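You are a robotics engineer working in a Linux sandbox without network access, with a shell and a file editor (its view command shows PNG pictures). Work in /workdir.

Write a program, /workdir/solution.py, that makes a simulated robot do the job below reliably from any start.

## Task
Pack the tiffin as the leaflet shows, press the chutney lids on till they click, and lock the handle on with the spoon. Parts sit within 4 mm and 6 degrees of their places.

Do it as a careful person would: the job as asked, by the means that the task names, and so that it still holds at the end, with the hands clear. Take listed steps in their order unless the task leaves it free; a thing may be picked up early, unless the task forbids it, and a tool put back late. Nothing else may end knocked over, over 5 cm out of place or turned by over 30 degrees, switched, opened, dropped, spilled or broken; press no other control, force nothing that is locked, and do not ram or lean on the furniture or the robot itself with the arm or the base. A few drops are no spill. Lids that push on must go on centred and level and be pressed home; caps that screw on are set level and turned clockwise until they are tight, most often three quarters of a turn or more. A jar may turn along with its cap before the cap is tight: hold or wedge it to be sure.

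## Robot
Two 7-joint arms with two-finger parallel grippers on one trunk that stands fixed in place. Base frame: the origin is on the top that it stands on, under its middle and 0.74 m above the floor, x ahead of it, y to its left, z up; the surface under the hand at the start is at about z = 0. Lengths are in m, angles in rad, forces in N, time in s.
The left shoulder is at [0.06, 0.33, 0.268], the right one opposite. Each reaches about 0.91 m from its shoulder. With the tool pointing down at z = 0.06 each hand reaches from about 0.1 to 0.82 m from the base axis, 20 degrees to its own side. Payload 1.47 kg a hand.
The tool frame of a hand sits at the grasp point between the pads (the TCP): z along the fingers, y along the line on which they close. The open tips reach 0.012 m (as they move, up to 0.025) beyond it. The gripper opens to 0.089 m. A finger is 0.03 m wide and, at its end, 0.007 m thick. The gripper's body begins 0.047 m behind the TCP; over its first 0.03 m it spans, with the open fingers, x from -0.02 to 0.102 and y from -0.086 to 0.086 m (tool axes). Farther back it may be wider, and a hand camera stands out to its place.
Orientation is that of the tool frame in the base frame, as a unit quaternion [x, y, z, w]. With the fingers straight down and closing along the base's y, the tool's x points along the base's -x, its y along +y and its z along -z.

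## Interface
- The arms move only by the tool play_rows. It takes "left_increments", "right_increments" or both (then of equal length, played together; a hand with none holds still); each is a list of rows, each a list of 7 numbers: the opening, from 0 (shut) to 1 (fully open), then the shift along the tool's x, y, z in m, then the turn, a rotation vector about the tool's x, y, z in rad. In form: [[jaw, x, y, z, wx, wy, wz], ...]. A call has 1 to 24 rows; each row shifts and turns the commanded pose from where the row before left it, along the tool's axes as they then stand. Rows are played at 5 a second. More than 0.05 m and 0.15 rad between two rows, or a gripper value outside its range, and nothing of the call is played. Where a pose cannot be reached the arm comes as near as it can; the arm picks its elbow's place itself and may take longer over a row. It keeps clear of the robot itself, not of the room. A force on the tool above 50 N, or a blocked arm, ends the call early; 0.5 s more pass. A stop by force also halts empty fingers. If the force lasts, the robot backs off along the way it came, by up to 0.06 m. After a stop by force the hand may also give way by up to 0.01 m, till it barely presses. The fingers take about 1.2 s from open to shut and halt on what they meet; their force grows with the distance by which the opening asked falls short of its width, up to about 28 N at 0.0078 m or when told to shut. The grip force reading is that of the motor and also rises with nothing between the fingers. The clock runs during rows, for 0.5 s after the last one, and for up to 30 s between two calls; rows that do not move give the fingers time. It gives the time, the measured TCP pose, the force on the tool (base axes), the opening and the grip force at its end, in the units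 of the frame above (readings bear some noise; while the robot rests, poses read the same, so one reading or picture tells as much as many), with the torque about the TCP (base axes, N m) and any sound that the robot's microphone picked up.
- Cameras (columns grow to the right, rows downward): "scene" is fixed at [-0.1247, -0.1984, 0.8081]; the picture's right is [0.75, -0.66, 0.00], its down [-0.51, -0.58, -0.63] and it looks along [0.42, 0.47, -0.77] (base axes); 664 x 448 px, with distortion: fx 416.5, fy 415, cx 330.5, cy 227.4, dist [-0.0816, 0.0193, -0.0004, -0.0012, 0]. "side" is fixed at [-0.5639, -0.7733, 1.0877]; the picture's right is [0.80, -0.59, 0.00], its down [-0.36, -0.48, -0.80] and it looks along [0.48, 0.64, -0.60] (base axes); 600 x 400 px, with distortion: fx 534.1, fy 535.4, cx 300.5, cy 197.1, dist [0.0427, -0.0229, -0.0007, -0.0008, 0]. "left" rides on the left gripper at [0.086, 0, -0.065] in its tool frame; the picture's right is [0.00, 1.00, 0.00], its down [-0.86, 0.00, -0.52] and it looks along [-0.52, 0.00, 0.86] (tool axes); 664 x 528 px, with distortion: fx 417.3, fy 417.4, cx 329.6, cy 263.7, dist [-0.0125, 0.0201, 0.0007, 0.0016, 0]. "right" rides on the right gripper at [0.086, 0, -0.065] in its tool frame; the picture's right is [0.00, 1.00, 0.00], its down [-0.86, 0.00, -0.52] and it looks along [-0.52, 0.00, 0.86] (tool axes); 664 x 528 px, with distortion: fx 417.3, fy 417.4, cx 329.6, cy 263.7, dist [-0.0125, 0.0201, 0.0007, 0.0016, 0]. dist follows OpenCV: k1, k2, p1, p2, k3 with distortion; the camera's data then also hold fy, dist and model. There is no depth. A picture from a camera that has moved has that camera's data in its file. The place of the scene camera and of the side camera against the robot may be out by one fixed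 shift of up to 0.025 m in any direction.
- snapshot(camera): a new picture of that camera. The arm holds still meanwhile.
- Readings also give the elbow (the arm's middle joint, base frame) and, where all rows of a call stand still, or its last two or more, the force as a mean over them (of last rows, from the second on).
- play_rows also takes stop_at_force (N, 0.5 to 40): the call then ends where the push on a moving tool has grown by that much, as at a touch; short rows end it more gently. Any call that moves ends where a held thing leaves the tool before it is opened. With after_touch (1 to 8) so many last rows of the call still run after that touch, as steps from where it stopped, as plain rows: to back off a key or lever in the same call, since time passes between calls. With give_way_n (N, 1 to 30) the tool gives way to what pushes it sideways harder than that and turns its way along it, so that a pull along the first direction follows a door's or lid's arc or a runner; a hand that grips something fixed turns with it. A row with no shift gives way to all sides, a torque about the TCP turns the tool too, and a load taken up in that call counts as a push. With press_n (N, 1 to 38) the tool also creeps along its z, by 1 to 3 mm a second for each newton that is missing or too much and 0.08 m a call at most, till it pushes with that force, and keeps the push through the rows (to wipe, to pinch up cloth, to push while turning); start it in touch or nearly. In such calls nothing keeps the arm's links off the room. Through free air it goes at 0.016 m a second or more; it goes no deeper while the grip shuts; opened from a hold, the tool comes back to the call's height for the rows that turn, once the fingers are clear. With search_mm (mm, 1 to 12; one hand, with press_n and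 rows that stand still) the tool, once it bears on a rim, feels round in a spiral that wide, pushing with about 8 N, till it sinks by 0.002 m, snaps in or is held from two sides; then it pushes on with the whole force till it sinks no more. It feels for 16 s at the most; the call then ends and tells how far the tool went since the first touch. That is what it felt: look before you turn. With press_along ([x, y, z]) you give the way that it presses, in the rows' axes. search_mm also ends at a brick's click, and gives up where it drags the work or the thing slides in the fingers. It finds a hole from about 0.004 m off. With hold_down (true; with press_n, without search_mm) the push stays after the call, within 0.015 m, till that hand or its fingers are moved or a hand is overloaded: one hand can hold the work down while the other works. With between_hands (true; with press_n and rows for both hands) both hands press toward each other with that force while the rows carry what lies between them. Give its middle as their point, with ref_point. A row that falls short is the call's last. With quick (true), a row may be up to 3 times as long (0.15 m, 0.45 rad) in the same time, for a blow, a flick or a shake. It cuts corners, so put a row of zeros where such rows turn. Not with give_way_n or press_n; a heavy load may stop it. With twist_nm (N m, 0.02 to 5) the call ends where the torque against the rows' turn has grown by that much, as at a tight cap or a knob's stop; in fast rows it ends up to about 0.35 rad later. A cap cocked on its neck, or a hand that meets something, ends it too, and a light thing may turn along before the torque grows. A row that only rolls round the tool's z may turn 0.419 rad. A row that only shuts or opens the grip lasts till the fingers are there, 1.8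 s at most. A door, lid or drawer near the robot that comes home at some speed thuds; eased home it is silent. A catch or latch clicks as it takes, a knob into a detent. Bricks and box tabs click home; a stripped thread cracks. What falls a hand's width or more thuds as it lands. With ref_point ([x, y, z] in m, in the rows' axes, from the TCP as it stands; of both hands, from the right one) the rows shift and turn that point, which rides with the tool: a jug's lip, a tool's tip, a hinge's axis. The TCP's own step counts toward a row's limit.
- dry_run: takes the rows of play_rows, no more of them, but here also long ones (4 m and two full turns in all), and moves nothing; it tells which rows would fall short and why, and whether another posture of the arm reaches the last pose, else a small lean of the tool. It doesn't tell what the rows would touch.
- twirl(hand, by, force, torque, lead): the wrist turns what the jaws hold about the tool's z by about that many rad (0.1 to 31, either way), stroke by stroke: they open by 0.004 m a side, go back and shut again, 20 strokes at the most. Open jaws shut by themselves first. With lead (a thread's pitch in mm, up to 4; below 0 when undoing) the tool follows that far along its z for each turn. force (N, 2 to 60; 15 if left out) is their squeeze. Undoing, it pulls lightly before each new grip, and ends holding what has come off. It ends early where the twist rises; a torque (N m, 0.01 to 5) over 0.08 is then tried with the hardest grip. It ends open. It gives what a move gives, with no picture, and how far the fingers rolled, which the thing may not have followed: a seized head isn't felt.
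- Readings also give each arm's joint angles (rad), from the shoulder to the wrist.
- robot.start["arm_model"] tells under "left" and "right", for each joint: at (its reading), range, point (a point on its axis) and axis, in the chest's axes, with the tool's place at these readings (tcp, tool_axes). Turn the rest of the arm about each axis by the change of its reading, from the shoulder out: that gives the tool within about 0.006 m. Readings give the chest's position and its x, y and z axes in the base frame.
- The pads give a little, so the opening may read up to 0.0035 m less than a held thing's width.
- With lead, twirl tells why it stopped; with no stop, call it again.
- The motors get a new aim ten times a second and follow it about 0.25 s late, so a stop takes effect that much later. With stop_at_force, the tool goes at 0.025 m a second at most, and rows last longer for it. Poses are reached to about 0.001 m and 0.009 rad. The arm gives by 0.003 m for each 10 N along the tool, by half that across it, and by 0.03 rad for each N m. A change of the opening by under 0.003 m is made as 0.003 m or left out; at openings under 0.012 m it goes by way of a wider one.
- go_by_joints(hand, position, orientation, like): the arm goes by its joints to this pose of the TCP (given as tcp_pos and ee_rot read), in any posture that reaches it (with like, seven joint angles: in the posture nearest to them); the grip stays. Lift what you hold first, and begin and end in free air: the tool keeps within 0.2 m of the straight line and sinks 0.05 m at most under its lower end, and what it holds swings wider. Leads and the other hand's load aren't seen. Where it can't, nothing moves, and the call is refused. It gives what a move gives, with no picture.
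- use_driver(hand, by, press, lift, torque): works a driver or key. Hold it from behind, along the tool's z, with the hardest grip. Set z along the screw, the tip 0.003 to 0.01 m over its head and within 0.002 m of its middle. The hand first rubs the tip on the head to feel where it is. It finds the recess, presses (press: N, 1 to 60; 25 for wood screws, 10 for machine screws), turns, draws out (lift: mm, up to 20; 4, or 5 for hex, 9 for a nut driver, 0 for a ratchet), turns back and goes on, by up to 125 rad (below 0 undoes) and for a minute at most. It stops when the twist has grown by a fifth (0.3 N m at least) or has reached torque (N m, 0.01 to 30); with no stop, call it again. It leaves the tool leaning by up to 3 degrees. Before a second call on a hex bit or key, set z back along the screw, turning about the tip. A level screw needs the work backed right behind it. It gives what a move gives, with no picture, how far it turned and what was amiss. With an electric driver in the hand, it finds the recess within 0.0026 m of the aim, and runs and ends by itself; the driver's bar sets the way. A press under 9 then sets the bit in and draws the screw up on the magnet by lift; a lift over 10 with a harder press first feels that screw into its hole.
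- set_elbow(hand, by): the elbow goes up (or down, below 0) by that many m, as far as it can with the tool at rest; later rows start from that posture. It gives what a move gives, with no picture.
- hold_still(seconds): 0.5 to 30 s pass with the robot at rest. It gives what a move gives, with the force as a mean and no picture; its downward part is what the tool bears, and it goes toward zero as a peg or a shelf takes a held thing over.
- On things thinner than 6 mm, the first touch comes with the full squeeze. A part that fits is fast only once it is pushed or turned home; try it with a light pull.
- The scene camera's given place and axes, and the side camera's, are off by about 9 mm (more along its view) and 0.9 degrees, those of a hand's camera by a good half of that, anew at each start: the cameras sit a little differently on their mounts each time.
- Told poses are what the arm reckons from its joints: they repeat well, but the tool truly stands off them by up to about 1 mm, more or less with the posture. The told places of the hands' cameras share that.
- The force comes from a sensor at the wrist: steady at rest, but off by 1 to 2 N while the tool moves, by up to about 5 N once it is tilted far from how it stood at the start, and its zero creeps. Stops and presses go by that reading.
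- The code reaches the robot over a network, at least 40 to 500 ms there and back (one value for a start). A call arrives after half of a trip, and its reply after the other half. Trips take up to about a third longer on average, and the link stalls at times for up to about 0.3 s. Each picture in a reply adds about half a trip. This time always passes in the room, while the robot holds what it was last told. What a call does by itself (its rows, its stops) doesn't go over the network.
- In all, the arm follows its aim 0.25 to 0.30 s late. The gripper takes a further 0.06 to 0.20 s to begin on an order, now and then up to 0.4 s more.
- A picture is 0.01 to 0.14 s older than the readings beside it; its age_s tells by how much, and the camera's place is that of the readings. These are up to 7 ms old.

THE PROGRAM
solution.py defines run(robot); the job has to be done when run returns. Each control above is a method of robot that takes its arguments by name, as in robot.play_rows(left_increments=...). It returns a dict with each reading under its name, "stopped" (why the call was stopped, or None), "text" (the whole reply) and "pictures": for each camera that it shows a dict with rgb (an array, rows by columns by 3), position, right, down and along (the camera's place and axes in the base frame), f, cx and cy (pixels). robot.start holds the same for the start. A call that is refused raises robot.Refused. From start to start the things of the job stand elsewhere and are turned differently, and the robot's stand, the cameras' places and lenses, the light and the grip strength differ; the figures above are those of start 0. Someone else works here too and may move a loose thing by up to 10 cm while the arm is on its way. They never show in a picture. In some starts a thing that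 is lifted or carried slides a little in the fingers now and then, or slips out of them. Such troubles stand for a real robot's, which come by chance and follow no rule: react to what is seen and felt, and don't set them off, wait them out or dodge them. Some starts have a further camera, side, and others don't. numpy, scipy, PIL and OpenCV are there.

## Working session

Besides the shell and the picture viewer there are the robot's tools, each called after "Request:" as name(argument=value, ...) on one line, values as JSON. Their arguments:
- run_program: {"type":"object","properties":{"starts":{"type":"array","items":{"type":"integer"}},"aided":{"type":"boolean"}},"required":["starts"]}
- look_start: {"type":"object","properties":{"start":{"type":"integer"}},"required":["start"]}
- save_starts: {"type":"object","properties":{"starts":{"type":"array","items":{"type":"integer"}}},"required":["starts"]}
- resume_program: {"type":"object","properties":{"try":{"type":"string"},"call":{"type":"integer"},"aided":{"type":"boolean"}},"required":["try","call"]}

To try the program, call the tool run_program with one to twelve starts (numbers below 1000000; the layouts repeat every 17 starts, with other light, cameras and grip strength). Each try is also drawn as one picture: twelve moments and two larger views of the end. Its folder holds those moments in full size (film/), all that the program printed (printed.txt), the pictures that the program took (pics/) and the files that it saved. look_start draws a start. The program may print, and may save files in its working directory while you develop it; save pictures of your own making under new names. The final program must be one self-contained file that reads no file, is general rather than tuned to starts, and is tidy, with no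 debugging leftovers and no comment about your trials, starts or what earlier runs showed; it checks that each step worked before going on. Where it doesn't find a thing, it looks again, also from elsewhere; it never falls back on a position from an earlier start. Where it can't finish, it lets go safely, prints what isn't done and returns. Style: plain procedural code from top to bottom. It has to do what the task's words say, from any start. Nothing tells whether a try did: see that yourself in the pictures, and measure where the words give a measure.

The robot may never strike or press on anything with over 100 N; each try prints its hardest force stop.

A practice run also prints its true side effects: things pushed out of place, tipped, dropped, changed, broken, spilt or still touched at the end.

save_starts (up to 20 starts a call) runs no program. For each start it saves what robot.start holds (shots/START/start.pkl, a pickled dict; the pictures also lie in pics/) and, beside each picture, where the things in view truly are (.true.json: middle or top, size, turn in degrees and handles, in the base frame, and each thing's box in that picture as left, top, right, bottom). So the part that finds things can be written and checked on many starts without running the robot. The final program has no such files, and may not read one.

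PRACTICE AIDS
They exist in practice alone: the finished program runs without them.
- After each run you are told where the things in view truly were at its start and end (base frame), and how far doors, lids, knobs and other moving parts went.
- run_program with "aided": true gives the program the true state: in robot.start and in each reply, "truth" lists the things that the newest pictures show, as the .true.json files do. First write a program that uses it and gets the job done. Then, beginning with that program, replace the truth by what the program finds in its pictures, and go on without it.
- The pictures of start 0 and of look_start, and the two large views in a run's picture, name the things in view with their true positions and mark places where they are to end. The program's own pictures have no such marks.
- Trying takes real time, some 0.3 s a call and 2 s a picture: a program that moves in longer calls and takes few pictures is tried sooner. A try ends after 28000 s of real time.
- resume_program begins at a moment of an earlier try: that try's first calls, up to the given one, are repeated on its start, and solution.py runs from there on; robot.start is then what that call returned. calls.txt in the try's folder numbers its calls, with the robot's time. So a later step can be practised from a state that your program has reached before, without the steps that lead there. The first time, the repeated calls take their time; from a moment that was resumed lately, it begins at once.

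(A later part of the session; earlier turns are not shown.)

```bash
cd /workdir; sed -n 1,760p solution.py
```

```text
"""Packs the cheela tiffin as its leaflet shows and locks the handle on with the spoon.

Poses are 4 x 4 matrices in the base frame. A part's frame sits in the middle of its
underside. The carrier's x axis runs through its two uprights, toward the spoon's bowl.
"""
import itertools

import cv2
import numpy as np
from numpy.linalg import inv as inverse
from scipy import ndimage
from scipy.optimize import least_squares
from scipy.spatial.transform import Rotation

HANDS = ("left", "right")
OTHER = {"left": "right", "right": "left"}
FULL_OPEN = 0.0888
MM = 0.001
DEG = np.pi / 180
STILL = [[0.0] * 6] * 3

# In the leaflet's order: name, kind, tint, the part that it goes onto, and its place on that in mm.
LEAFLET = (
    ("carrier", "carrier", "steel", "carrier", (0, 0, 0)),
    ("lower tin", "two-part tin", "steel", "carrier", (0, 0, 4)),
    ("first roll", "roll", "yellow", "lower tin", (0, 19, 6)),
    ("second roll", "roll", "yellow", "lower tin", (0, -19, 6)),
    ("middle tin", "two-part tin", "steel", "carrier", (0, 0, 48)),
    ("red pot", "pot", "red", "middle tin", (0, 28.5, 6)),
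    ("green pot", "pot", "green", "middle tin", (0, -28.5, 6)),
    ("red lid", "lid", "red", "red pot", (0, 0, 21)),
    ("green lid", "lid", "green", "green pot", (0, 0, 21)),
    ("upper tin", "four-part tin", "steel", "carrier", (0, 0, 92)),
    ("first laddu", "laddu", "orange", "upper tin", (22, 22, 6)),
    ("second laddu", "laddu", "orange", "upper tin", (-22, -22, 6)),
    ("third laddu", "laddu", "orange", "upper tin", (-22, 22, 6)),
    ("fourth laddu", "laddu", "orange", "upper tin", (22, -22, 6)),
    ("cover", "cover", "steel", "carrier", (0, 0, 136)),
    ("handle", "handle", "steel", "carrier", (0, 0, 154)),
    ("spoon", "spoon", "steel", "carrier", (15.7, 0, 157.6)),
)
RESTS_AT = {"roll": 4 * MM, "laddu": 4 * MM, "spoon": 16 * MM}
FOOD = ("roll", "laddu")
CUPS = ("pot", "lid")
VESSELS = ("two-part tin", "four-part tin", "cover")
THREADED = VESSELS + ("handle",)
UPRIGHT_TOP = 179 * MM
TOLERANCE = 4 * MM
STAND_TOP = 0.28
STAND_LEAN = 29 * DEG

state = {}


# ---------------------------------------------------------------- poses

def rot_x(angle):
    c, s = np.cos(angle), np.sin(angle)
    return np.array([[1, 0, 0], [0, c, -s], [0, s, c]])


def rot_y(angle):
    c, s = np.cos(angle), np.sin(angle)
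    return np.array([[c, 0, s], [0, 1, 0], [-s, 0, c]])


def rot_z(angle):
    c, s = np.cos(angle), np.sin(angle)
    return np.array([[c, -s, 0], [s, c, 0], [0, 0, 1]])


def frame(position, axes):
    result = np.eye(4)
    result[:3, :3], result[:3, 3] = axes, position
    return result


def at(x=0.0, y=0.0, z=0.0, yaw=0.0):
    return frame((x, y, z), rot_z(yaw))


def twist(six):
    """The pose given by a shift and a rotation vector."""
    return frame(six[:3], Rotation.from_rotvec(six[3:]).as_matrix())


def untwist(pose):
    return np.r_[pose[:3, 3], Rotation.from_matrix(pose[:3, :3]).as_rotvec()]


def moved(pose, points):
    return np.asarray(points) @ pose[:3, :3].T + pose[:3, 3]


def raised(pose, height):
    return at(z=height) @ pose


def yaw_of(pose):
    return np.arctan2(pose[1, 0], pose[0, 0])


def tilt_of(pose):
    return np.arccos(np.clip(pose[2, 2], -1, 1))


def apart(first, second):
    """Level distance between two poses."""
    return np.linalg.norm(first[:2, 3] - second[:2, 3])


def tool_down(x=0.0, y=0.0, z=0.0, heading=0.0, pitch=0.0, lean=0.0):
    """A tool pose with the fingers down. The camera looks along heading; pitch swings the fingers that way, lean across."""
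    return frame((x, y, z), rot_z(heading) @ rot_y(np.pi - pitch) @ rot_x(lean))


# ---------------------------------------------------------------- the arms and the room around them

SHOULDER = {"left": np.array([0.06, 0.33, 0.268]), "right": np.array([0.06, -0.33, 0.268])}
SENSE = {"left": -1, "right": 1}
LINKS = np.array([(0, 0, 0), (0, 0, 0), (0, 0, 0), (0.0525, 0, 0.293), (-0.0775, 0, 0.3425), (0, 0, 0),
                  (-0.076, 0, 0.097)])
FLANGE = at(z=0.1498, yaw=np.pi)
LOWEST = np.array([-2.9, -1.3, -2.9, 0.6, -2.92, -1.5, -2.92])
HIGHEST = np.array([2.9, 1.75, 2.9, 3.08, 2.92, 2.9, 2.92])
# Ways to hold an arm: the swings of the wrist round the tool's axis, and the way the upper arm leans (0 for either).
# In all but the first the wrist is turned over, which brings the hand close to its own shoulder.
STANCES = [((0.0, 0.2, -0.2, 0.4, -0.4, 0.6, -0.6, 0.85, -0.85), 0)] + [
    ((2.7 * side, 2.5 * side, 2.3 * side), lean) for side in (1, -1) for lean in (1, -1)]
LENS = np.array([0.086, 0, -0.065])
# Balls (joint, place, radius) that cover an arm: the shoulder and upper arm, the elbow and forearm, the wrist.
ARM_BALLS = ((1, (0, 0.045, 0.03), 0.07), (1, (0, -0.045, 0.03), 0.07), (2, (0, 0, 0.15), 0.06),
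             (3, (0, 0, 0), 0.09), (3, (-0.03, 0.07, 0), 0.075), (3, (-0.0775, 0, 0.08), 0.08), (3, (-0.0775, 0, 0.2), 0.06),
             (4, (0, 0, 0), 0.07), (4, (0, 0.053, -0.012), 0.05), (6, (0, 0, -0.1), 0.052))
# The camera's pole and the feet of the two arms.
TRUNK_BALLS = np.array([(0, 0, 0.03, 0.055), (0.025, 0, 0.09, 0.048)]
                       + [(-0.01 - 0.13 * t, 0, 0.13 + 0.55 * t, 0.04) for t in np.linspace(0, 1, 12)]
                       + [(*SHOULDER[hand][:2], z, 0.055 if z else 0.066) for hand in HANDS for z in np.arange(5) * 0.05])


def joint_frames(hand, joints):
    """The frames of the seven joints and of the tool."""
    result, current = [], frame(SHOULDER[hand], np.eye(3))
    for index, angle in enumerate(joints):
        current = current @ frame(LINKS[index], rot_y(angle) if index % 2 else rot_z(SENSE[hand] * angle))
        result.append(current)
    return result + [current @ FLANGE]


def joints_for(hand, tool, swing, lean=0):
    """Joint angles for a tool pose, with the wrist swung that far round the tool's axis; None if out of reach."""
    flange = tool @ inverse(FLANGE)
    shoulder = moved(inverse(flange), SHOULDER[hand])
    roll = (np.pi - np.arctan2(shoulder[1], shoulder[0]) + swing) % (2 * np.pi) - np.pi
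    wrist = flange[:3, :3] @ rot_z(-roll)
    span = wrist.T @ (flange[:3, 3] - SHOULDER[hand]) - LINKS[6]
    upper, fore = np.linalg.norm(LINKS[3:5], axis=1)
    bend = (span @ span - upper ** 2 - fore ** 2) / (2 * upper * fore)
    if abs(bend) > 1:
        return None
    elbow = np.arccos(bend) + np.arcsin(LINKS[3, 0] / upper) - np.arcsin(LINKS[4, 0] / fore)
    across, _, along = rot_y(-elbow) @ LINKS[3] + LINKS[4]
    if abs(span[1]) > 0.97 * abs(across):
        return None
    turn = np.arcsin(-span[1] / across)
    if abs(swing) > 2:
        turn = np.copysign(np.pi, turn) - turn
    nod = np.arctan2(across * np.cos(turn), along) - np.arctan2(span[0], span[2])
    nod = (nod + 2) % (2 * np.pi) - 2
    axes = wrist @ rot_y(-nod) @ rot_z(-turn) @ rot_y(-elbow)
    lean = lean or -np.sign(axes[2, 0])
    spin = np.arctan2(lean * axes[2, 1], -lean * axes[2, 0]) if np.hypot(*axes[2, :2]) > 0.02 else 0.0
    axes = axes @ rot_z(-spin)
    joints = np.array([np.arctan2(-axes[0, 1], axes[1, 1]), np.arctan2(-axes[2, 0], axes[2, 2]),
                       spin, elbow, turn, nod, roll])
    joints[::2] *= SENSE[hand]
    return joints if np.all(joints > LOWEST) and np.all(joints < HIGHEST) else None


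def stance_of(hand, joints):
    turn = SENSE[hand] * joints[4]
    return STANCES[0 if abs(turn) < np.pi / 2 else 1 + 2 * int(turn > 0) + int(joints[1] < 0)]


def tip_reach(opening):
    """How far the fingertips stand beyond the TCP."""
    return np.sqrt(0.055 ** 2 - (opening / 2 - 0.0089) ** 2) - 0.030


def hand_balls(opening):
    """Balls (x, y, z, radius) that cover the gripper and its camera, in the tool frame."""
    half, tip = opening / 2, tip_reach(opening)
    finger = np.array([(0.009, half + 0.003, tip - 0.006, 0.006), (-0.009, half + 0.003, tip - 0.006, 0.006),
                       (0, half + 0.004, tip - 0.02, 0.012), (0, half + 0.008, tip - 0.045, 0.013),
                       (0, half + 0.024, -0.036, 0.012), (0, min(half + 0.037, 0.073), -0.054, 0.014),
                       (0, 0.018, -0.082, 0.04)])
    body = [(0, 0, -0.12, 0.045), (0, 0, -0.17, 0.045), (0.089, 0, -0.082, 0.024), (0.055, 0, -0.1, 0.02),
            (-0.04, 0, -0.098, 0.025)]
    return np.vstack([finger, finger * (1, -1, 1, 1), body])


def arm_balls(hand, joints, tool_balls):
    """Balls that cover an arm's links, and those of its tool, in the base frame."""
    frames = joint_frames(hand, joints)
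    links = np.array([(*moved(frames[index], place), radius) for index, place, radius in ARM_BALLS])
    return links, np.c_[moved(frames[7], tool_balls[:, :3]), tool_balls[:, 3]]


def gap_between(first, second):
    distance = np.linalg.norm(first[:, None, :3] - second[None, :, :3], axis=2)
    return (distance - first[:, None, 3] - second[None, :, 3]).min()


def gap_to_trunk(pose):
    return gap_between(np.array([(*pose[:3, 3], 0)]), TRUNK_BALLS)


def surroundings(hand, ignore=(), other_joints=None):
    """What a hand has to keep clear of: the other arm as balls, and things as posts (x, y, radius, top)."""
    other = OTHER[hand]
    arm = arm_balls(other, joints_now(other) if other_joints is None else other_joints, hand_balls(FULL_OPEN))
    return np.vstack(arm), posts_of_things(ignore)


def gaps_to_room(x, y, z):
    """How far some points keep from each wall and from each leaflet on its slanting stand."""
    room = state["room"]
    return [room["front"] - x, room["left"] - y] + [
        np.maximum.reduce([low - y, y - high, z - STAND_TOP, (foot - x) * np.cos(STAND_LEAN) + z * np.sin(STAND_LEAN)])
        for foot, low, high in room["leaflets"]]


def clearance(hand, joints, tool_balls, around):
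    """The least gap between an arm in this posture and everything around it. Gaps to the arms count less."""
    links, tool = arm_balls(hand, joints, tool_balls)
    balls = np.vstack([links[2:], tool])
    x, y, z, radius = balls.T
    room, posts = state["room"], around[1]
    gaps = gaps_to_room(x, y, z) + [np.maximum(y - room["clutter"], z - 0.19)]
    level = np.hypot(x - posts[:, :1], y - posts[:, 1:2]) - posts[:, 2:3]
    gaps.extend(np.maximum(level, z - posts[:, 3:]))
    padded = np.c_[x, y, z, np.maximum(radius, 0.022)]
    to_arms = min(gap_between(padded, around[0]) - 0.005, gap_between(padded[5:], links[:3]) + 0.008)
    return min((np.min(gaps, axis=0) - radius).min(), gap_between(balls[1:], TRUNK_BALLS), 0.6 * to_arms)


def doubt_about(hand, joints):
    """A cost for how near a posture is to those that the robot has refused."""
    offsets = [np.abs(joints - other) for side, other in state["refused"] if side == hand]
    return sum(np.inf if offset.max() < 0.1 else 0.7 * (offset[:6].max() < 0.4) for offset in offsets)


def postures(hand, stance, tools, tool_balls, around, margin=0.004):
    """Yields (cost, joint angles at the first pose) for every swing of the wrist in which all the poses are clear."""
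    swings, lean = stance
    for swing in swings:
        chain, least = [], 1.0
        for tool in tools:
            joints = joints_for(hand, tool, swing, lean)
            if joints is None or (chain and abs(joints[6] - chain[-1][6]) > 1.5):
                break
            least = min(least, clearance(hand, joints, tool_balls, around))
            if least < margin:
                break
            chain.append(joints)
        else:
            doubt = doubt_about(hand, chain[0])
            if doubt < np.inf:
                yield abs(swing - swings[0]) + 0.01 / (least - margin + 0.004) + doubt, chain[0]
            if least > 0.025 and not doubt:
                return


def best_posture(hand, stance, tool, tool_balls, around, margin=0.004):
    found = postures(hand, stance, [tool], tool_balls, around, margin)
    return min(found, key=lambda posture: posture[0], default=(0, None))[1]


def stretch_is_clear(hand, start, end, tool_balls, around, steady):
    """Whether the arm can go by its joints between two postures, no closer to things than at the ends."""
    if steady:
        first, middle, last = (joint_frames(hand, joints)[7][2, :3] for joints in (start, (start + end) / 2, end))
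        if np.linalg.norm(middle - (first + last) / 2) > 0.15:
            return False
    if any(doubt_about(hand, joints) == np.inf for joints in pieces(hand, start, end)[:-1]):
        return False
    needed = min(0.014, *(clearance(hand, joints, tool_balls, around) - 0.002 for joints in (start, end)))
    count = int(sweep(start, end) / 0.02) + 2
    steps = sorted(np.linspace(0, 1, count + 1)[1:-1], key=lambda step: abs(step - 0.5))
    return all(clearance(hand, start + (end - start) * step, tool_balls, around) > needed for step in steps)


def sweep(start, end):
    """Roughly how far the arm's links move between two postures."""
    return np.abs(end - start) @ (0.5, 0.5, 0.3, 0.4, 0.2, 0.2, 0.12)


def pieces(hand, start, end):
    """The postures that cut a stretch into pieces on which the tool neither strays nor sinks far."""
    middle = (start + end) / 2
    first, between, last = (joint_frames(hand, joints)[7][:3, 3] for joints in (start, middle, end))
    if np.linalg.norm(between - (first + last) / 2) < 0.15 and between[2] > min(first[2], last[2]) - 0.03:
        return [end]
    return pieces(hand, start, middle) + pieces(hand, middle, end)


def stations(hand, ends, tool_balls, around):
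    """Yields postures to pass through: straight over the two ends first, then anywhere."""
    ends = [(stance_of(hand, joints), joint_frames(hand, joints)[7]) for joints in ends]
    for height in (0.14, 0.22, 0.28, 0.35):
        for stance, tool in ends:
            if tool[2, 3] < height - 0.01:
                yield best_posture(hand, stance, raised(tool, height - tool[2, 3]), tool_balls, around)
    chance, first, last = state["chance"], ends[0][1][:2, 3], ends[1][1][:2, 3]
    for stance, tool in ends * 300:
        place = first + chance.random() * (last - first) + chance.normal(0, 0.08, 2)
        turned = frame((*place, chance.uniform(0.12, 0.38)), rot_z(chance.normal(0, 1.2)) @ tool[:3, :3])
        yield best_posture(hand, stance, turned, tool_balls, around, 0.02)


def find_route(hand, start, goal, tool_balls, around, steady, roundabout=False):
    """Postures that lead clear of everything from one posture to another, or None."""
    def link(chains, joints):
        nearest = sorted(chains, key=lambda chain: sweep(chain[-1], joints) + 0.1 * len(chain))[:3]
        return next((chain + [joints] for chain in nearest
                     if stretch_is_clear(hand, chain[-1], joints, tool_balls, around, steady)), None)

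    if not roundabout and stretch_is_clear(hand, start, goal, tool_balls, around, steady):
        return pieces(hand, start, goal)
    outward, homeward = [[start]], [[goal]]
    for joints in itertools.islice(stations(hand, (start, goal), tool_balls, around), 8 * roundabout, None):
        if joints is not None:
            out, home = link(outward, joints), link(homeward, joints)
< truncated lines 334-476 >
...p.float32(state["balance"][hand]), (0, 0), 0.7)
    picture["field"] = edge_field(picture["rgb"], 6)
    picture["seen"] = np.zeros(picture["raw"].shape[:2], np.uint8)
    picture["seen"][3:-3, 3:-3] = 1
    picture["seen"] = masked(picture, [moved(picture["tool"], hull) for hull in finger_hulls(picture["opening"])])["seen"]


def take_picture(hand):
    call("hold_still", seconds=0.5)
    reply = call("snapshot", camera=hand)
    return develop(reply["pictures"][hand], hand, tool_now(hand), opening_now(hand))


def project(picture, points):
    """Pixel coordinates of points in the base frame."""
    local = (points - picture["pose"][:3, 3]) @ picture["pose"][:3, :3]
    depth = np.maximum(local[..., 2], 0.004)
    x, y = local[..., 0] / depth, local[..., 1] / depth
    k1, k2, p1, p2, k3 = picture["dist"]
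    a, b = np.clip(x, -1.1, 1.1), np.clip(y, -1.1, 1.1)
    r2 = a * a + b * b
    gain = 1 + r2 * (k1 + r2 * (k2 + r2 * k3))
    lens = picture["lens"]
    return np.stack([lens[0, 0] * (x * gain + 2 * p1 * a * b + p2 * (r2 + 2 * a * a)) + lens[0, 2],
                     lens[1, 1] * (y * gain + p1 * (r2 + 2 * b * b) + 2 * p2 * a * b) + lens[1, 2]], axis=-1)


def rays(picture, pixels):
    """Directions through pixels, in the camera's own axes."""
    flat = cv2.undistortPoints(np.array(pixels, float).reshape(-1, 1, 2), picture["lens"], picture["dist"])
    return np.c_[flat.reshape(-1, 2), np.ones(len(flat))]


def sample(image, pixels):
    """Image values at a list or a table of pixel positions; zero outside the image."""
    table = np.float32(pixels).reshape(-1, pixels.shape[-2], 2)
    return cv2.remap(image, table, None, cv2.INTER_LINEAR).reshape(pixels.shape[:-1] + image.shape[2:])


def outline(picture, points):
    return cv2.convexHull(np.int32(np.round(np.clip(project(picture, points), -20000, 20000))))


def masked(picture, hulls, window=None):
    """The picture without what lies behind some convex bodies, or outside a convex window."""
    seen = picture["seen"].copy()
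    if window is not None:
        seen &= cv2.erode(cv2.fillConvexPoly(np.zeros_like(seen), outline(picture, window), 1), np.ones((5, 5)))
    for hull in hulls:
        cv2.fillConvexPoly(seen, outline(picture, hull), 0)
        cv2.polylines(seen, [outline(picture, hull)], True, 0, 6)
    return dict(picture, seen=seen)


def shares(rgb):
    return rgb / (rgb.sum(axis=-1, keepdims=True) + 1e-3)


def level_grid(box, height, step):
    """Points of a level rectangle (x from, x to, y from, y to); rows run along y and columns along x."""
    x, y = np.meshgrid(np.arange(box[0], box[1], step), np.arange(box[2], box[3], step))
    return np.dstack([x, y, np.full_like(x, height)])


def box_round(pose, reach):
    return np.repeat(pose[:2, 3], 2) + (-reach, reach, -reach, reach)


def balance_colours(pictures):
    """Channel gains that take a camera's colour cast out of the table top."""
    grid = level_grid((0.1, 0.5, -0.4, 0.45), 0, 0.005)
    seen = np.vstack([sample(picture["raw"], project(picture, grid))[sample(picture["seen"], project(picture, grid)) > 0]
                      for picture in pictures])
    tints = shares(np.float32(seen[(seen.max(axis=1) < 250) & (seen.max(axis=1) > 50)]))
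    warmth = tints[:, 0] - tints[:, 2]
    return WOOD / np.median(tints[warmth > 0.6 * np.percentile(warmth, 85)], axis=0)


def bare_table(pictures, grid):
    """For each point of a grid on the table: in how many pictures it is in view, and in how many it is bare wood."""
    views, bare = np.zeros(grid.shape[:2]), np.zeros(grid.shape[:2])
    for picture in pictures:
        pixels, eye = project(picture, grid), picture["pose"][:3, 3]
        seen = (sample(picture["seen"], pixels) > 0) & (np.linalg.norm(grid - eye, axis=2) < 2.2 * eye[2])
        red, green, blue = np.moveaxis(shares(sample(picture["rgb"], pixels)), 2, 0)
        views += seen
        bare += seen & (red - blue > 0.115) & (abs(green - WOOD[1]) < 0.035)
    return views, bare


def measure_room(pictures):
    """Finds the two walls and the leaflets' stands from where the bare table ends."""
    grid = level_grid(ROOM_BOX, 0, ROOM_STEP)
    views, bare = bare_table(pictures, grid)
    labels, _ = ndimage.label(ndimage.binary_opening(bare > 0.3 * views, iterations=2))
    table = labels == np.bincount(labels[labels > 0]).argmax()
    x, y = grid[0, :, 0], grid[:, 0, 1]
    left = np.percentile(np.where(table, y[:, None], -1).max(axis=0)[(x > 0.1) & (x < 0.62)], 80)
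    depth = np.where(table, x, 0).max(axis=1)
    near = depth[(y < left) & (y > left - 1.05)]
    front = np.percentile(near, 88)
    leaflets = []
    if np.any(near < front - 0.1):
        foot = np.median(near[near < front - 0.1])
        covered = ndimage.binary_opening((depth < foot + 0.018) & (y < left - 0.15), iterations=4)
        for rows, in ndimage.find_objects(ndimage.label(covered | ndimage.binary_closing(covered, iterations=8))[0]):
            if len(y[rows]) * ROOM_STEP > 0.15:
                leaflets.append((foot, y[rows][0] - ROOM_STEP, y[rows][-1] + ROOM_STEP))
    return {"front": front, "left": left, "leaflets": leaflets, "clutter": left, "bare": bare > 0.6 * views}


def matched_rays(pictures):
    """Pairs of rays (picture, picture, ray, ray, weight) that meet the same mark in two pictures."""
    finder, marks, found = cv2.SIFT_create(1200, contrastThreshold=0.015, enable_precise_upscale=True), [], []
    for picture in pictures:
        grey = cv2.cvtColor(picture["raw"], cv2.COLOR_RGB2GRAY)
        spots, looks = finder.detectAndCompute(grey, cv2.erode(picture["seen"], np.ones((15, 15))))
        if len(spots) > 10:
            marks.append((picture, rays(picture, [spot.pt for spot in spots]), np.array([spot.size for spot in spots]),
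                          np.sqrt(looks / (looks.sum(axis=1, keepdims=True) + 1e-6))))
    for first, second in itertools.combinations(marks, 2):
        pairs = np.array([(best.queryIdx, best.trainIdx) for best, next_best in
                          cv2.BFMatcher().knnMatch(first[3], second[3], k=2) if best.distance < 0.75 * next_best.distance])
        if len(pairs) >= 12:
            found.append((first[0], second[0], first[1][pairs[:, 0]], second[1][pairs[:, 1]],
                          np.minimum(1, 4 / first[2][pairs[:, 0]])))
    return found


def ray_misses(matches, mount):
    """By how many pixels matched rays miss each other if the camera sits off its told place by mount."""
    offset, misses = twist(mount), []
    for first, second, first_rays, second_rays, weight in matches:
        step = inverse(first["told"] @ offset) @ second["told"] @ offset
        essential = np.cross(step[:3, 3], step[:3, :3], axis=0)
        a, b = second_rays @ essential.T, first_rays @ essential
        spread = np.sqrt((a[:, :2] ** 2 + b[:, :2] ** 2).sum(axis=1) + 1e-12)
        misses.append(weight * first["lens"][0, 0] * (first_rays * a).sum(axis=1) / spread)
    return np.concatenate(misses)


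def calibrate(hand, pictures):
    """Works out how a hand's camera really sits on its mount, and the level shift between its told place and the tool's."""
    own = [picture for picture in pictures if picture["hand"] == hand]
    matches, mount = matched_rays(own), state["mount"][hand]
    for scale in (5, 1.5, 0.4) if matches else ():
        mount = least_squares(lambda six: np.r_[ray_misses(matches, six), six * 30], mount, loss="cauchy",
                              f_scale=scale, x_scale=MM, max_nfev=25).x
    terms = np.vstack([np.c_[np.eye(3, 2), picture["tool"][:3, :3]] for picture in own])
    spans = np.concatenate([picture["told"][:3, 3] - moved(picture["tool"], LENS) for picture in own])
    state["mount"][hand], state["bias"][hand] = mount, np.linalg.lstsq(terms, spans, rcond=0.05)[0][:2]
    for picture in own:
        correct(picture)


# ---------------------------------------------------------------- the shapes of the parts (drawn in mm)

def ring(radius, z, other_radius=None, x=0.0):
    angles = np.linspace(0, 2 * np.pi, 73)
    return np.c_[x + radius * np.cos(angles), (other_radius or radius) * np.sin(angles), np.full(73, float(z))]


def oblong(x_from, x_to, y_from, y_to, z):
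    return np.array([(x_from, y_from, z), (x_to, y_from, z), (x_to, y_to, z), (x_from, y_to, z), (x_from, y_from, z)])


def mirrored(line, signs=((1, 1), (-1, 1), (1, -1), (-1, -1))):
    return [np.array(line, float) * (x, y, 1) for x, y in signs]


def dotted(lines, gap):
    """Points along some lines, each with its line's direction: rows of x, y, z, dx, dy, dz."""
    rows = [np.zeros((0, 6))]
    for line in lines:
        line = np.array(line, float)
        steps = np.diff(line, axis=0)
        lengths = np.linalg.norm(steps, axis=1) + 1e-9
        ends = np.cumsum(lengths)
        count = max(1, round(ends[-1] / gap))
        along = (np.arange(count) + 0.5) * ends[-1] / count
        index = np.searchsorted(ends, along)
        ways = steps[index] / lengths[index, None]
        rows.append(np.c_[line[index + 1] - ways * (ends[index] - along)[:, None], ways])
    return np.vstack(rows)


def shape(level, plan, patch, edges=(), details=(), bodies=(), period=0.0):
    """A kind of part.

    level: the height of its plainest outline; plan: upright cylinders (x, y, radius, top) that cover it;
    patch: lines along which it shows its colour; edges and details: its sharp upper edges;
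    bodies: convex pieces that show as outlines; period: the turn after which it looks the same.
    """
    return {"level": level * MM, "top": plan[0][3] * MM, "plan": np.array(plan) * MM, "period": period,
            "patch": dotted([np.array(line) * MM for line in patch], 4 * MM)[:, :3],
            "edges": dotted([np.array(line) * MM for line in edges], 4 * MM),
            "details": dotted([np.array(line) * MM for line in details], 1.5 * MM),
            "bodies": [np.array(body) * MM for body in bodies]}


def tin_shape(height, dividers):
    ears = [line for y in (10.2, 12.2) for line in mirrored([(61, y, height - 3), (67.5, y, height - 3)])]
    return shape(height - 1, [(0, 0, 60, height), (57, 0, 15, height), (-57, 0, 15, height)], [ring(35, height)],
                 edges=[ring(57.4, height - 1), ring(60.2, height - 1)] + dividers, details=ears, period=np.pi)


DIVIDER = mirrored([(-52, 1, 24.5), (52, 1, 24.5)], ((1, 1), (1, -1)))
CROSS_DIVIDER = mirrored([(1, 4, 24.5), (1, 52, 24.5)])
CROSS_EDGES = dotted([line * MM for line in CROSS_DIVIDER], 3 * MM)
UPRIGHTS = mirrored([(x, y, z) for x in (61.5, 64.5)
                     for y, z in ((-9, 3), (-9, 170), (-4, 179), (4, 179), (9, 170), (9, 3))], ((1, 1), (-1, 1)))
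SHAPES = {
    "carrier": shape(4, [(0, 0, 66, 4)], [ring(40, 4)], edges=[ring(65, 3.5)[3:34], ring(65, 3.5)[39:70]],
                     details=mirrored(oblong(61.5, 64.5, -4, 4, 179), ((1, 1), (-1, 1))), bodies=UPRIGHTS, period=np.pi),
    "two-part tin": tin_shape(50, DIVIDER),
    "four-part tin": tin_shape(50, DIVIDER + CROSS_DIVIDER),
    "cover": tin_shape(18, []),
    "handle": shape(2.5, [(0, y, 16, 50) for y in (-28, -9, 9, 28)] + [(x, 0, 20, 3) for x in (-60, -30, 30, 60)],
                    mirrored([(35, 8, 2.5), (55, 8, 2.5)]),
                    edges=mirrored([(14, 16, 2.5), (71, 16, 2.5)]) + mirrored([(76, 0, 2.5), (76, 12, 2.5)])
                    + mirrored([(11, 19, 2.5), (11, 37, 2.5)]),
                    details=mirrored(oblong(60, 66, -10.3, 10.3, 2.5), ((1, 1), (-1, 1))), period=np.pi),
    "spoon": shape(2.5, [(x, 0, 8, 7) for x in range(-88, 50, 16)] + [(64, 0, 15, 7), (80, 0, 15, 7)],
                   [[(-80, 0, 2.5), (85, 0, 2.5)]],
                   edges=mirrored([(-88, 4.5, 2.5), (48, 4.5, 2.5)], ((1, 1), (1, -1))),
                   details=[ring(22, 6.5, 14, 72), [(-88.5, 4.5, 2.5), (-94, 2, 2.5), (-94, -2, 2.5), (-88.5, -4.5, 2.5)]],
                   period=2 * np.pi),
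    "roll": shape(11, [(x, 0, 14, 22) for x in range(-30, 31, 10)], [oblong(-32, 32, -6, 6, 15)],
                  bodies=[np.vstack([ring(11, x, 14, 11)[:, ::-1] for x in (-42, 42)])], period=np.pi),
    "laddu": shape(14.5, [(0, 0, 17, 30)], [ring(9, 14.5)],
                   bodies=[np.vstack([ring(16.1 * np.cos(angle), 14.5 + 15 * np.sin(angle))[::2]
                                      for angle in np.linspace(-1.45, 1.45, 17)])]),
    "pot": shape(28, [(0, 0, 20, 28)], [ring(13, 28)], edges=[ring(20, 28)], details=[ring(18.4, 28)],
                 bodies=[np.vstack([ring(18.8, 0), ring(20, 28)])]),
    "lid": shape(9, [(0, 0, 23, 10)], [ring(15, 10)], edges=[ring(21.7, 10)],
                 bodies=[np.vstack([ring(22.7, 0), ring(22.8, 9), ring(21.7, 10)])]),
}
TINTS = {"steel": (0.345, 0.335, 0.045, 0.03), "yellow": (0.47, 0.363, 0.04, 0.022), "orange": (0.55, 0.33, 0.045, 0.03),
         "red": (0.62, 0.21, 0.09, 0.05), "green": (0.29, 0.47, 0.07, 0.07)}


# ---------------------------------------------------------------- finding parts in pictures

def likeness(rgb, tint):
    red, green, red_spread, green_spread = TINTS[tint]
    colour = shares(rgb)
    return np.exp(-0.5 * (((colour[..., 0] - red) / red_spread) ** 2 + ((colour[..., 1] - green) / green_spread) ** 2))


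def edge_field(rgb, faint):
    """The way across the edge at each pixel as a doubled angle; its length nears 1 where the edge is plain."""
    across, down = (cv2.Scharr(rgb, cv2.CV_32F, *order, scale=1 / 32) for order in ((1, 0), (0, 1)))
    xx, yy, xy = (cv2.transform(a * b, np.ones((1, 3))) for a, b in ((across, across), (down, down), (across, down)))
    return np.dstack([xx - yy, 2 * xy]) / (xx + yy + faint ** 2)[..., None]


def by_colour(picture):
    """The picture with its changes of brightness played down, so that shade and bare steel show little edge."""
    rgb = np.float32(400 * shares(picture["rgb"]) + 0.3 * picture["rgb"])
    return dict(picture, rgb=rgb, field=edge_field(rgb, 8))


def doubled(normals):
    return np.c_[normals[:, 0] ** 2 - normals[:, 1] ** 2, 2 * normals[:, 0] * normals[:, 1]]


def behind_wall(points, eye, pose, height):
    """Which points the round wall of a tin, or of the stack, hides from the eye."""
    start = moved(inverse(pose), points)
    way = moved(inverse(pose), eye) - start
    a, b = (way[:, :2] ** 2).sum(axis=1) + 1e-12, (way[:, :2] * start[:, :2]).sum(axis=1)
    root = b * b - a * ((start[:, :2] ** 2).sum(axis=1) - 0.0585 ** 2)
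    crossings = (-b + np.sqrt(np.maximum(root, 0)) * np.array([[1], [-1]])) / a
    return (root > 0) & np.any((crossings > 0) & (start[:, 2] + crossings * way[:, 2] < height), axis=0)


def in_view(picture, points, walls=()):
    """Which points a picture shows, past its own walls and some more."""
    shown = sample(picture["seen"], project(picture, points)) > 0
    for wall in [*picture.get("walls", ()), *walls]:
        shown &= ~behind_wall(points, picture["pose"][:3, 3], *wall)
    return shown


def facing(picture, pose):
```

```bash
cd /workdir; ls runs | tail -12; grep -n '!\|left the tool\|thud\|FAILED' runs/082_start104/log.txt | cut -c1-220 | head -30
```

```text
078_start99
079_start98
080_start100
081_start100
082_start104
082_start105
082_start106
082_start107
082_start108
082_start109
082_start110
082_start111
81:[116.3] ! route right 0 None
82:[116.3] ! route right 1 None
188:[329.4] ! lower tin l seen [-0.6  1.2] true None
256:[431.9] ! first roll r seen [-0.1  3.1] true None
282:[473.9] ! first roll r seen [0.1 0.9] true None
331:[548.0] ! second roll r seen [ 0.3 -4.4] true None
358:[590.2] ! second roll r seen [ 0.5 -0.5] true None
414:[701.4] ! SLID middle tin
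433:[730.1] ! middle tin l seen [-0.3  1.1] true None
464:[784.5]  said play_rows heard: thud
465:[784.5]  said play_rows stopped in row 6 (right hand): the held thing left the tool; the commanded pose is now the measured one
484:[796.6] ! FAILED red pot None
510:[826.4] ! search red pot 0 0.86 [ 0.5862 -0.0725  0.0001] 0 None
511:[826.4] ! red pot r seen [ 178.1 -436.7] true None
565:[908.4] ! red pot r seen [ 0.1 -0.4] true None
618:[988.7] ! green pot r seen [-0.1 -0.9] true None
671:[1067.2] ! red lid r seen [0.2 0.6] true None
709:[1115.4] ! red lid r seen [-0.5 -0.5] true None
764:[1195.4] ! green lid r seen [ 0.3 -0.8] true None
797:[1239.2] ! green lid r seen [-0.9 -1.6] true None
862:[1355.4] ! upper tin l seen [-0.2  0.7] true None
930:[1464.7] ! first laddu l seen [1.5 2.6] true None
956:[1501.3] ! first laddu l seen [-0.7  0.7] true None
1025:[1608.2] ! second laddu l seen [-0.5  0.1] true None
1095:[1715.0] ! third laddu l seen [-1.8 -3.7] true None
1110:[1738.3]  said play_rows stopped in row 4 (left hand): the held thing left the tool; the commanded pose is now the measured one
1126:[1755.7] ! third laddu l seen [-0.3  2.3] true None
1154:[1794.2] ! third laddu l seen [0.5 0.1] true None
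1225:[1910.5] ! fourth laddu l seen [-1.6 -0.9] true None
1261:[1993.4]  said play_rows stopped in row 7 (left hand): the held thing left the tool; the commanded pose is now the measured one
```

```bash
cd /workdir; sed -n 332,478p solution.py
```

```text
        if joints is not None:
            out, home = link(outward, joints), link(homeward, joints)
            if out and home:
                chain = out + home[-2::-1]
                return [piece for a, b in zip(chain, chain[1:]) for piece in pieces(hand, a, b)]
            if out or home:
                (outward if out else homeward).append(out or home)
    return None


# ---------------------------------------------------------------- moving

def call(name, **arguments):
    reply = getattr(state["robot"], name)(**arguments)
    state["now"].update(reply)
    state["heard"] += [line for line in reply["text"].splitlines() if line.startswith("heard")]
    if "left the tool" in (reply["stopped"] or ""):
        state["slipped at"] = tool_now(state["at work"])
    return reply


def joints_now(hand):
    return np.array(state["now"][hand + "_joint angles"], float)


def tool_now(hand):
    now = state["now"]
    return frame(now[hand + "_tcp_pos"], Rotation.from_quat(now[hand + "_ee_rot"]).as_matrix())


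def opening_now(hand):
    return float(state["now"][hand + "_grip_width"])


def force_now(hand):
    return np.array(state["now"][hand + "_ft_force"], float)


def shortfall(hand):
    """By how much the tool stands off its aim."""
    return (state["aim"][hand] - tool_now(hand))[:3, 3]


def play_steps(hand, rows, openings=None, **more):
    """Plays rows and keeps count of the commanded pose; False if the call was stopped."""
    openings = openings or [state["jaw"][hand]] * len(rows)
    increments = [[opening / FULL_OPEN, *row] for opening, row in zip(openings, rows)]
    stopped = call("play_rows", **{hand + "_increments": increments}, **more)["stopped"]
    for row in rows:
        state["aim"][hand] = state["aim"][hand] @ twist(row)
    if stopped:
        state["aim"][hand] = tool_now(hand)
    return not stopped


def set_jaw(hand, opening, beyond=0.0):
    """Sets the opening. Fingers that shut a little beyond it and ease back come to rest more quietly on soft food."""
    if state["jaw"][hand] != opening:
        state["jaw"][hand] = opening
        if not play_steps(hand, STILL, [opening - beyond, opening, opening]):
            call("hold_still", seconds=2)
            play_steps(hand, STILL)


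def urge(hand, way, count=1, **more):
    """Moves the aim a short way in so many rows, whatever the tool bears against; False if that is stopped."""
    return play_steps(hand, [[*state["aim"][hand][:3, :3].T @ way / count, 0.0, 0.0, 0.0]] * count, **more)


def glide(hand, goal, step=5 * MM, stop=8.0):
    """Moves the tool straight to a pose in rows of about that step; False if a push of stop newtons ends it early."""
    free = force_now(hand)
    for _ in range(12):
        start = state["aim"][hand]
        whole = untwist(inverse(start) @ goal)
        count = int(max(np.linalg.norm(whole[:3]) / step, np.linalg.norm(whole[3:]) / 0.04 + 1))
        poses = [start @ twist(whole * share) for share in np.linspace(0, 1, count + 1)[:25]]
        if not play_steps(hand, [untwist(inverse(a) @ b).tolist() for a, b in zip(poses, poses[1:])], stop_at_force=stop):
            if "row's line" in state["now"]["stopped"]:
                gone = moved(inverse(start), tool_now(hand)[:3, 3])
                state["aim"][hand] = start @ twist(whole * (gone @ whole[:3]) / (whole[:3] @ whole[:3]))
            return False
        lag = (tool_now(hand) - poses[-1])[:3, 3]
        if np.linalg.norm(lag) > 1.9 * MM and np.linalg.norm(force_now(hand) - free) < 1.5:
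            state["aim"][hand] = at(*lag) @ poses[-1]
        elif count <= 24:
            return True
    return False


def go_to_posture(hand, joints):
    tool = joint_frames(hand, joints)[7]
    try:
        reply = call("go_by_joints", hand=hand, position=tool[:3, 3].tolist(), like=joints.tolist(),
                     orientation=Rotation.from_matrix(tool[:3, :3]).as_quat().tolist())
    except state["robot"].Refused:
        state["refused"].append((hand, joints))
        return False
    state["aim"][hand] = tool_now(hand) if reply["stopped"] else tool
    return not reply["stopped"]


def travel(hand, goal, load=None, laden=None):
    """Takes the arm through free air to a posture. load names a held part; laden are balls that cover it and the hand."""
    tool_balls, around = laden if load else hand_balls(opening_now(hand)), surroundings(hand, (load,))
    level = load is not None and rides_level(state["parts"][load])
    for attempt in range(2):
        route = find_route(hand, joints_now(hand), goal, tool_balls, around, level, attempt > 0)
        if route and all(go_to_posture(hand, joints) for joints in route):
            return True
    return False


# ---------------------------------------------------------------- pictures

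WOOD = np.array([0.45, 0.33, 0.22])
ROOM_BOX = (0, 1.0, -0.9, 1.2)
ROOM_STEP = 0.004


def finger_hulls(opening):
    """Convex pieces of the two fingers, as corner points in the tool frame."""
    half, tip = opening / 2, tip_reach(opening)
    boxes = [((-0.0155, 0.0155), (half - 0.0005, half + 0.0075), (tip - 0.045, tip + 0.0005)),
             ((-0.01, 0.01), (half, half + 0.014), (tip - 0.045, tip - 0.008)),
             ((-0.01, 0.01), (half, half + 0.021), (tip - 0.08, tip - 0.033)),
             ((-0.008, 0.008), (half, half + 0.05), (tip - 0.08, tip - 0.05))]
    return [np.array(list(itertools.product(*box))) * (1, side, 1) for box in boxes for side in (1, -1)]


def develop(raw, hand, tool, opening):
    """Turns a camera's reply into a picture that knows where it was taken from."""
    turn = Rotation.from_matrix(np.c_[raw["right"], raw["down"], raw["along"]])
    picture = {"hand": hand, "tool": tool, "opening": opening, "raw": np.asarray(raw["rgb"], np.uint8),
               "told": frame(raw["position"], turn.as_matrix()), "dist": np.array(raw.get("dist", np.zeros(5)), float),
               "lens": np.array([[raw["f"], 0, raw["cx"]], [0, raw.get("fy", raw["f"]), raw["cy"]], [0, 0, 1]])}
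    correct(picture)
    return picture


def correct(picture):
    """Applies what is known of the camera's mount and colour cast, and masks the fingers."""
    hand = picture["hand"]
    picture["pose"] = at(*-state["bias"][hand]) @ picture["told"] @ twist(state["mount"][hand])
    picture["rgb"] = cv2.GaussianBlur(picture["raw"] * np.float32(state["balance"][hand]), (0, 0), 0.7)
    picture["field"] = edge_field(picture["rgb"], 6)
    picture["seen"] = np.zeros(picture["raw"].shape[:2], np.uint8)
```

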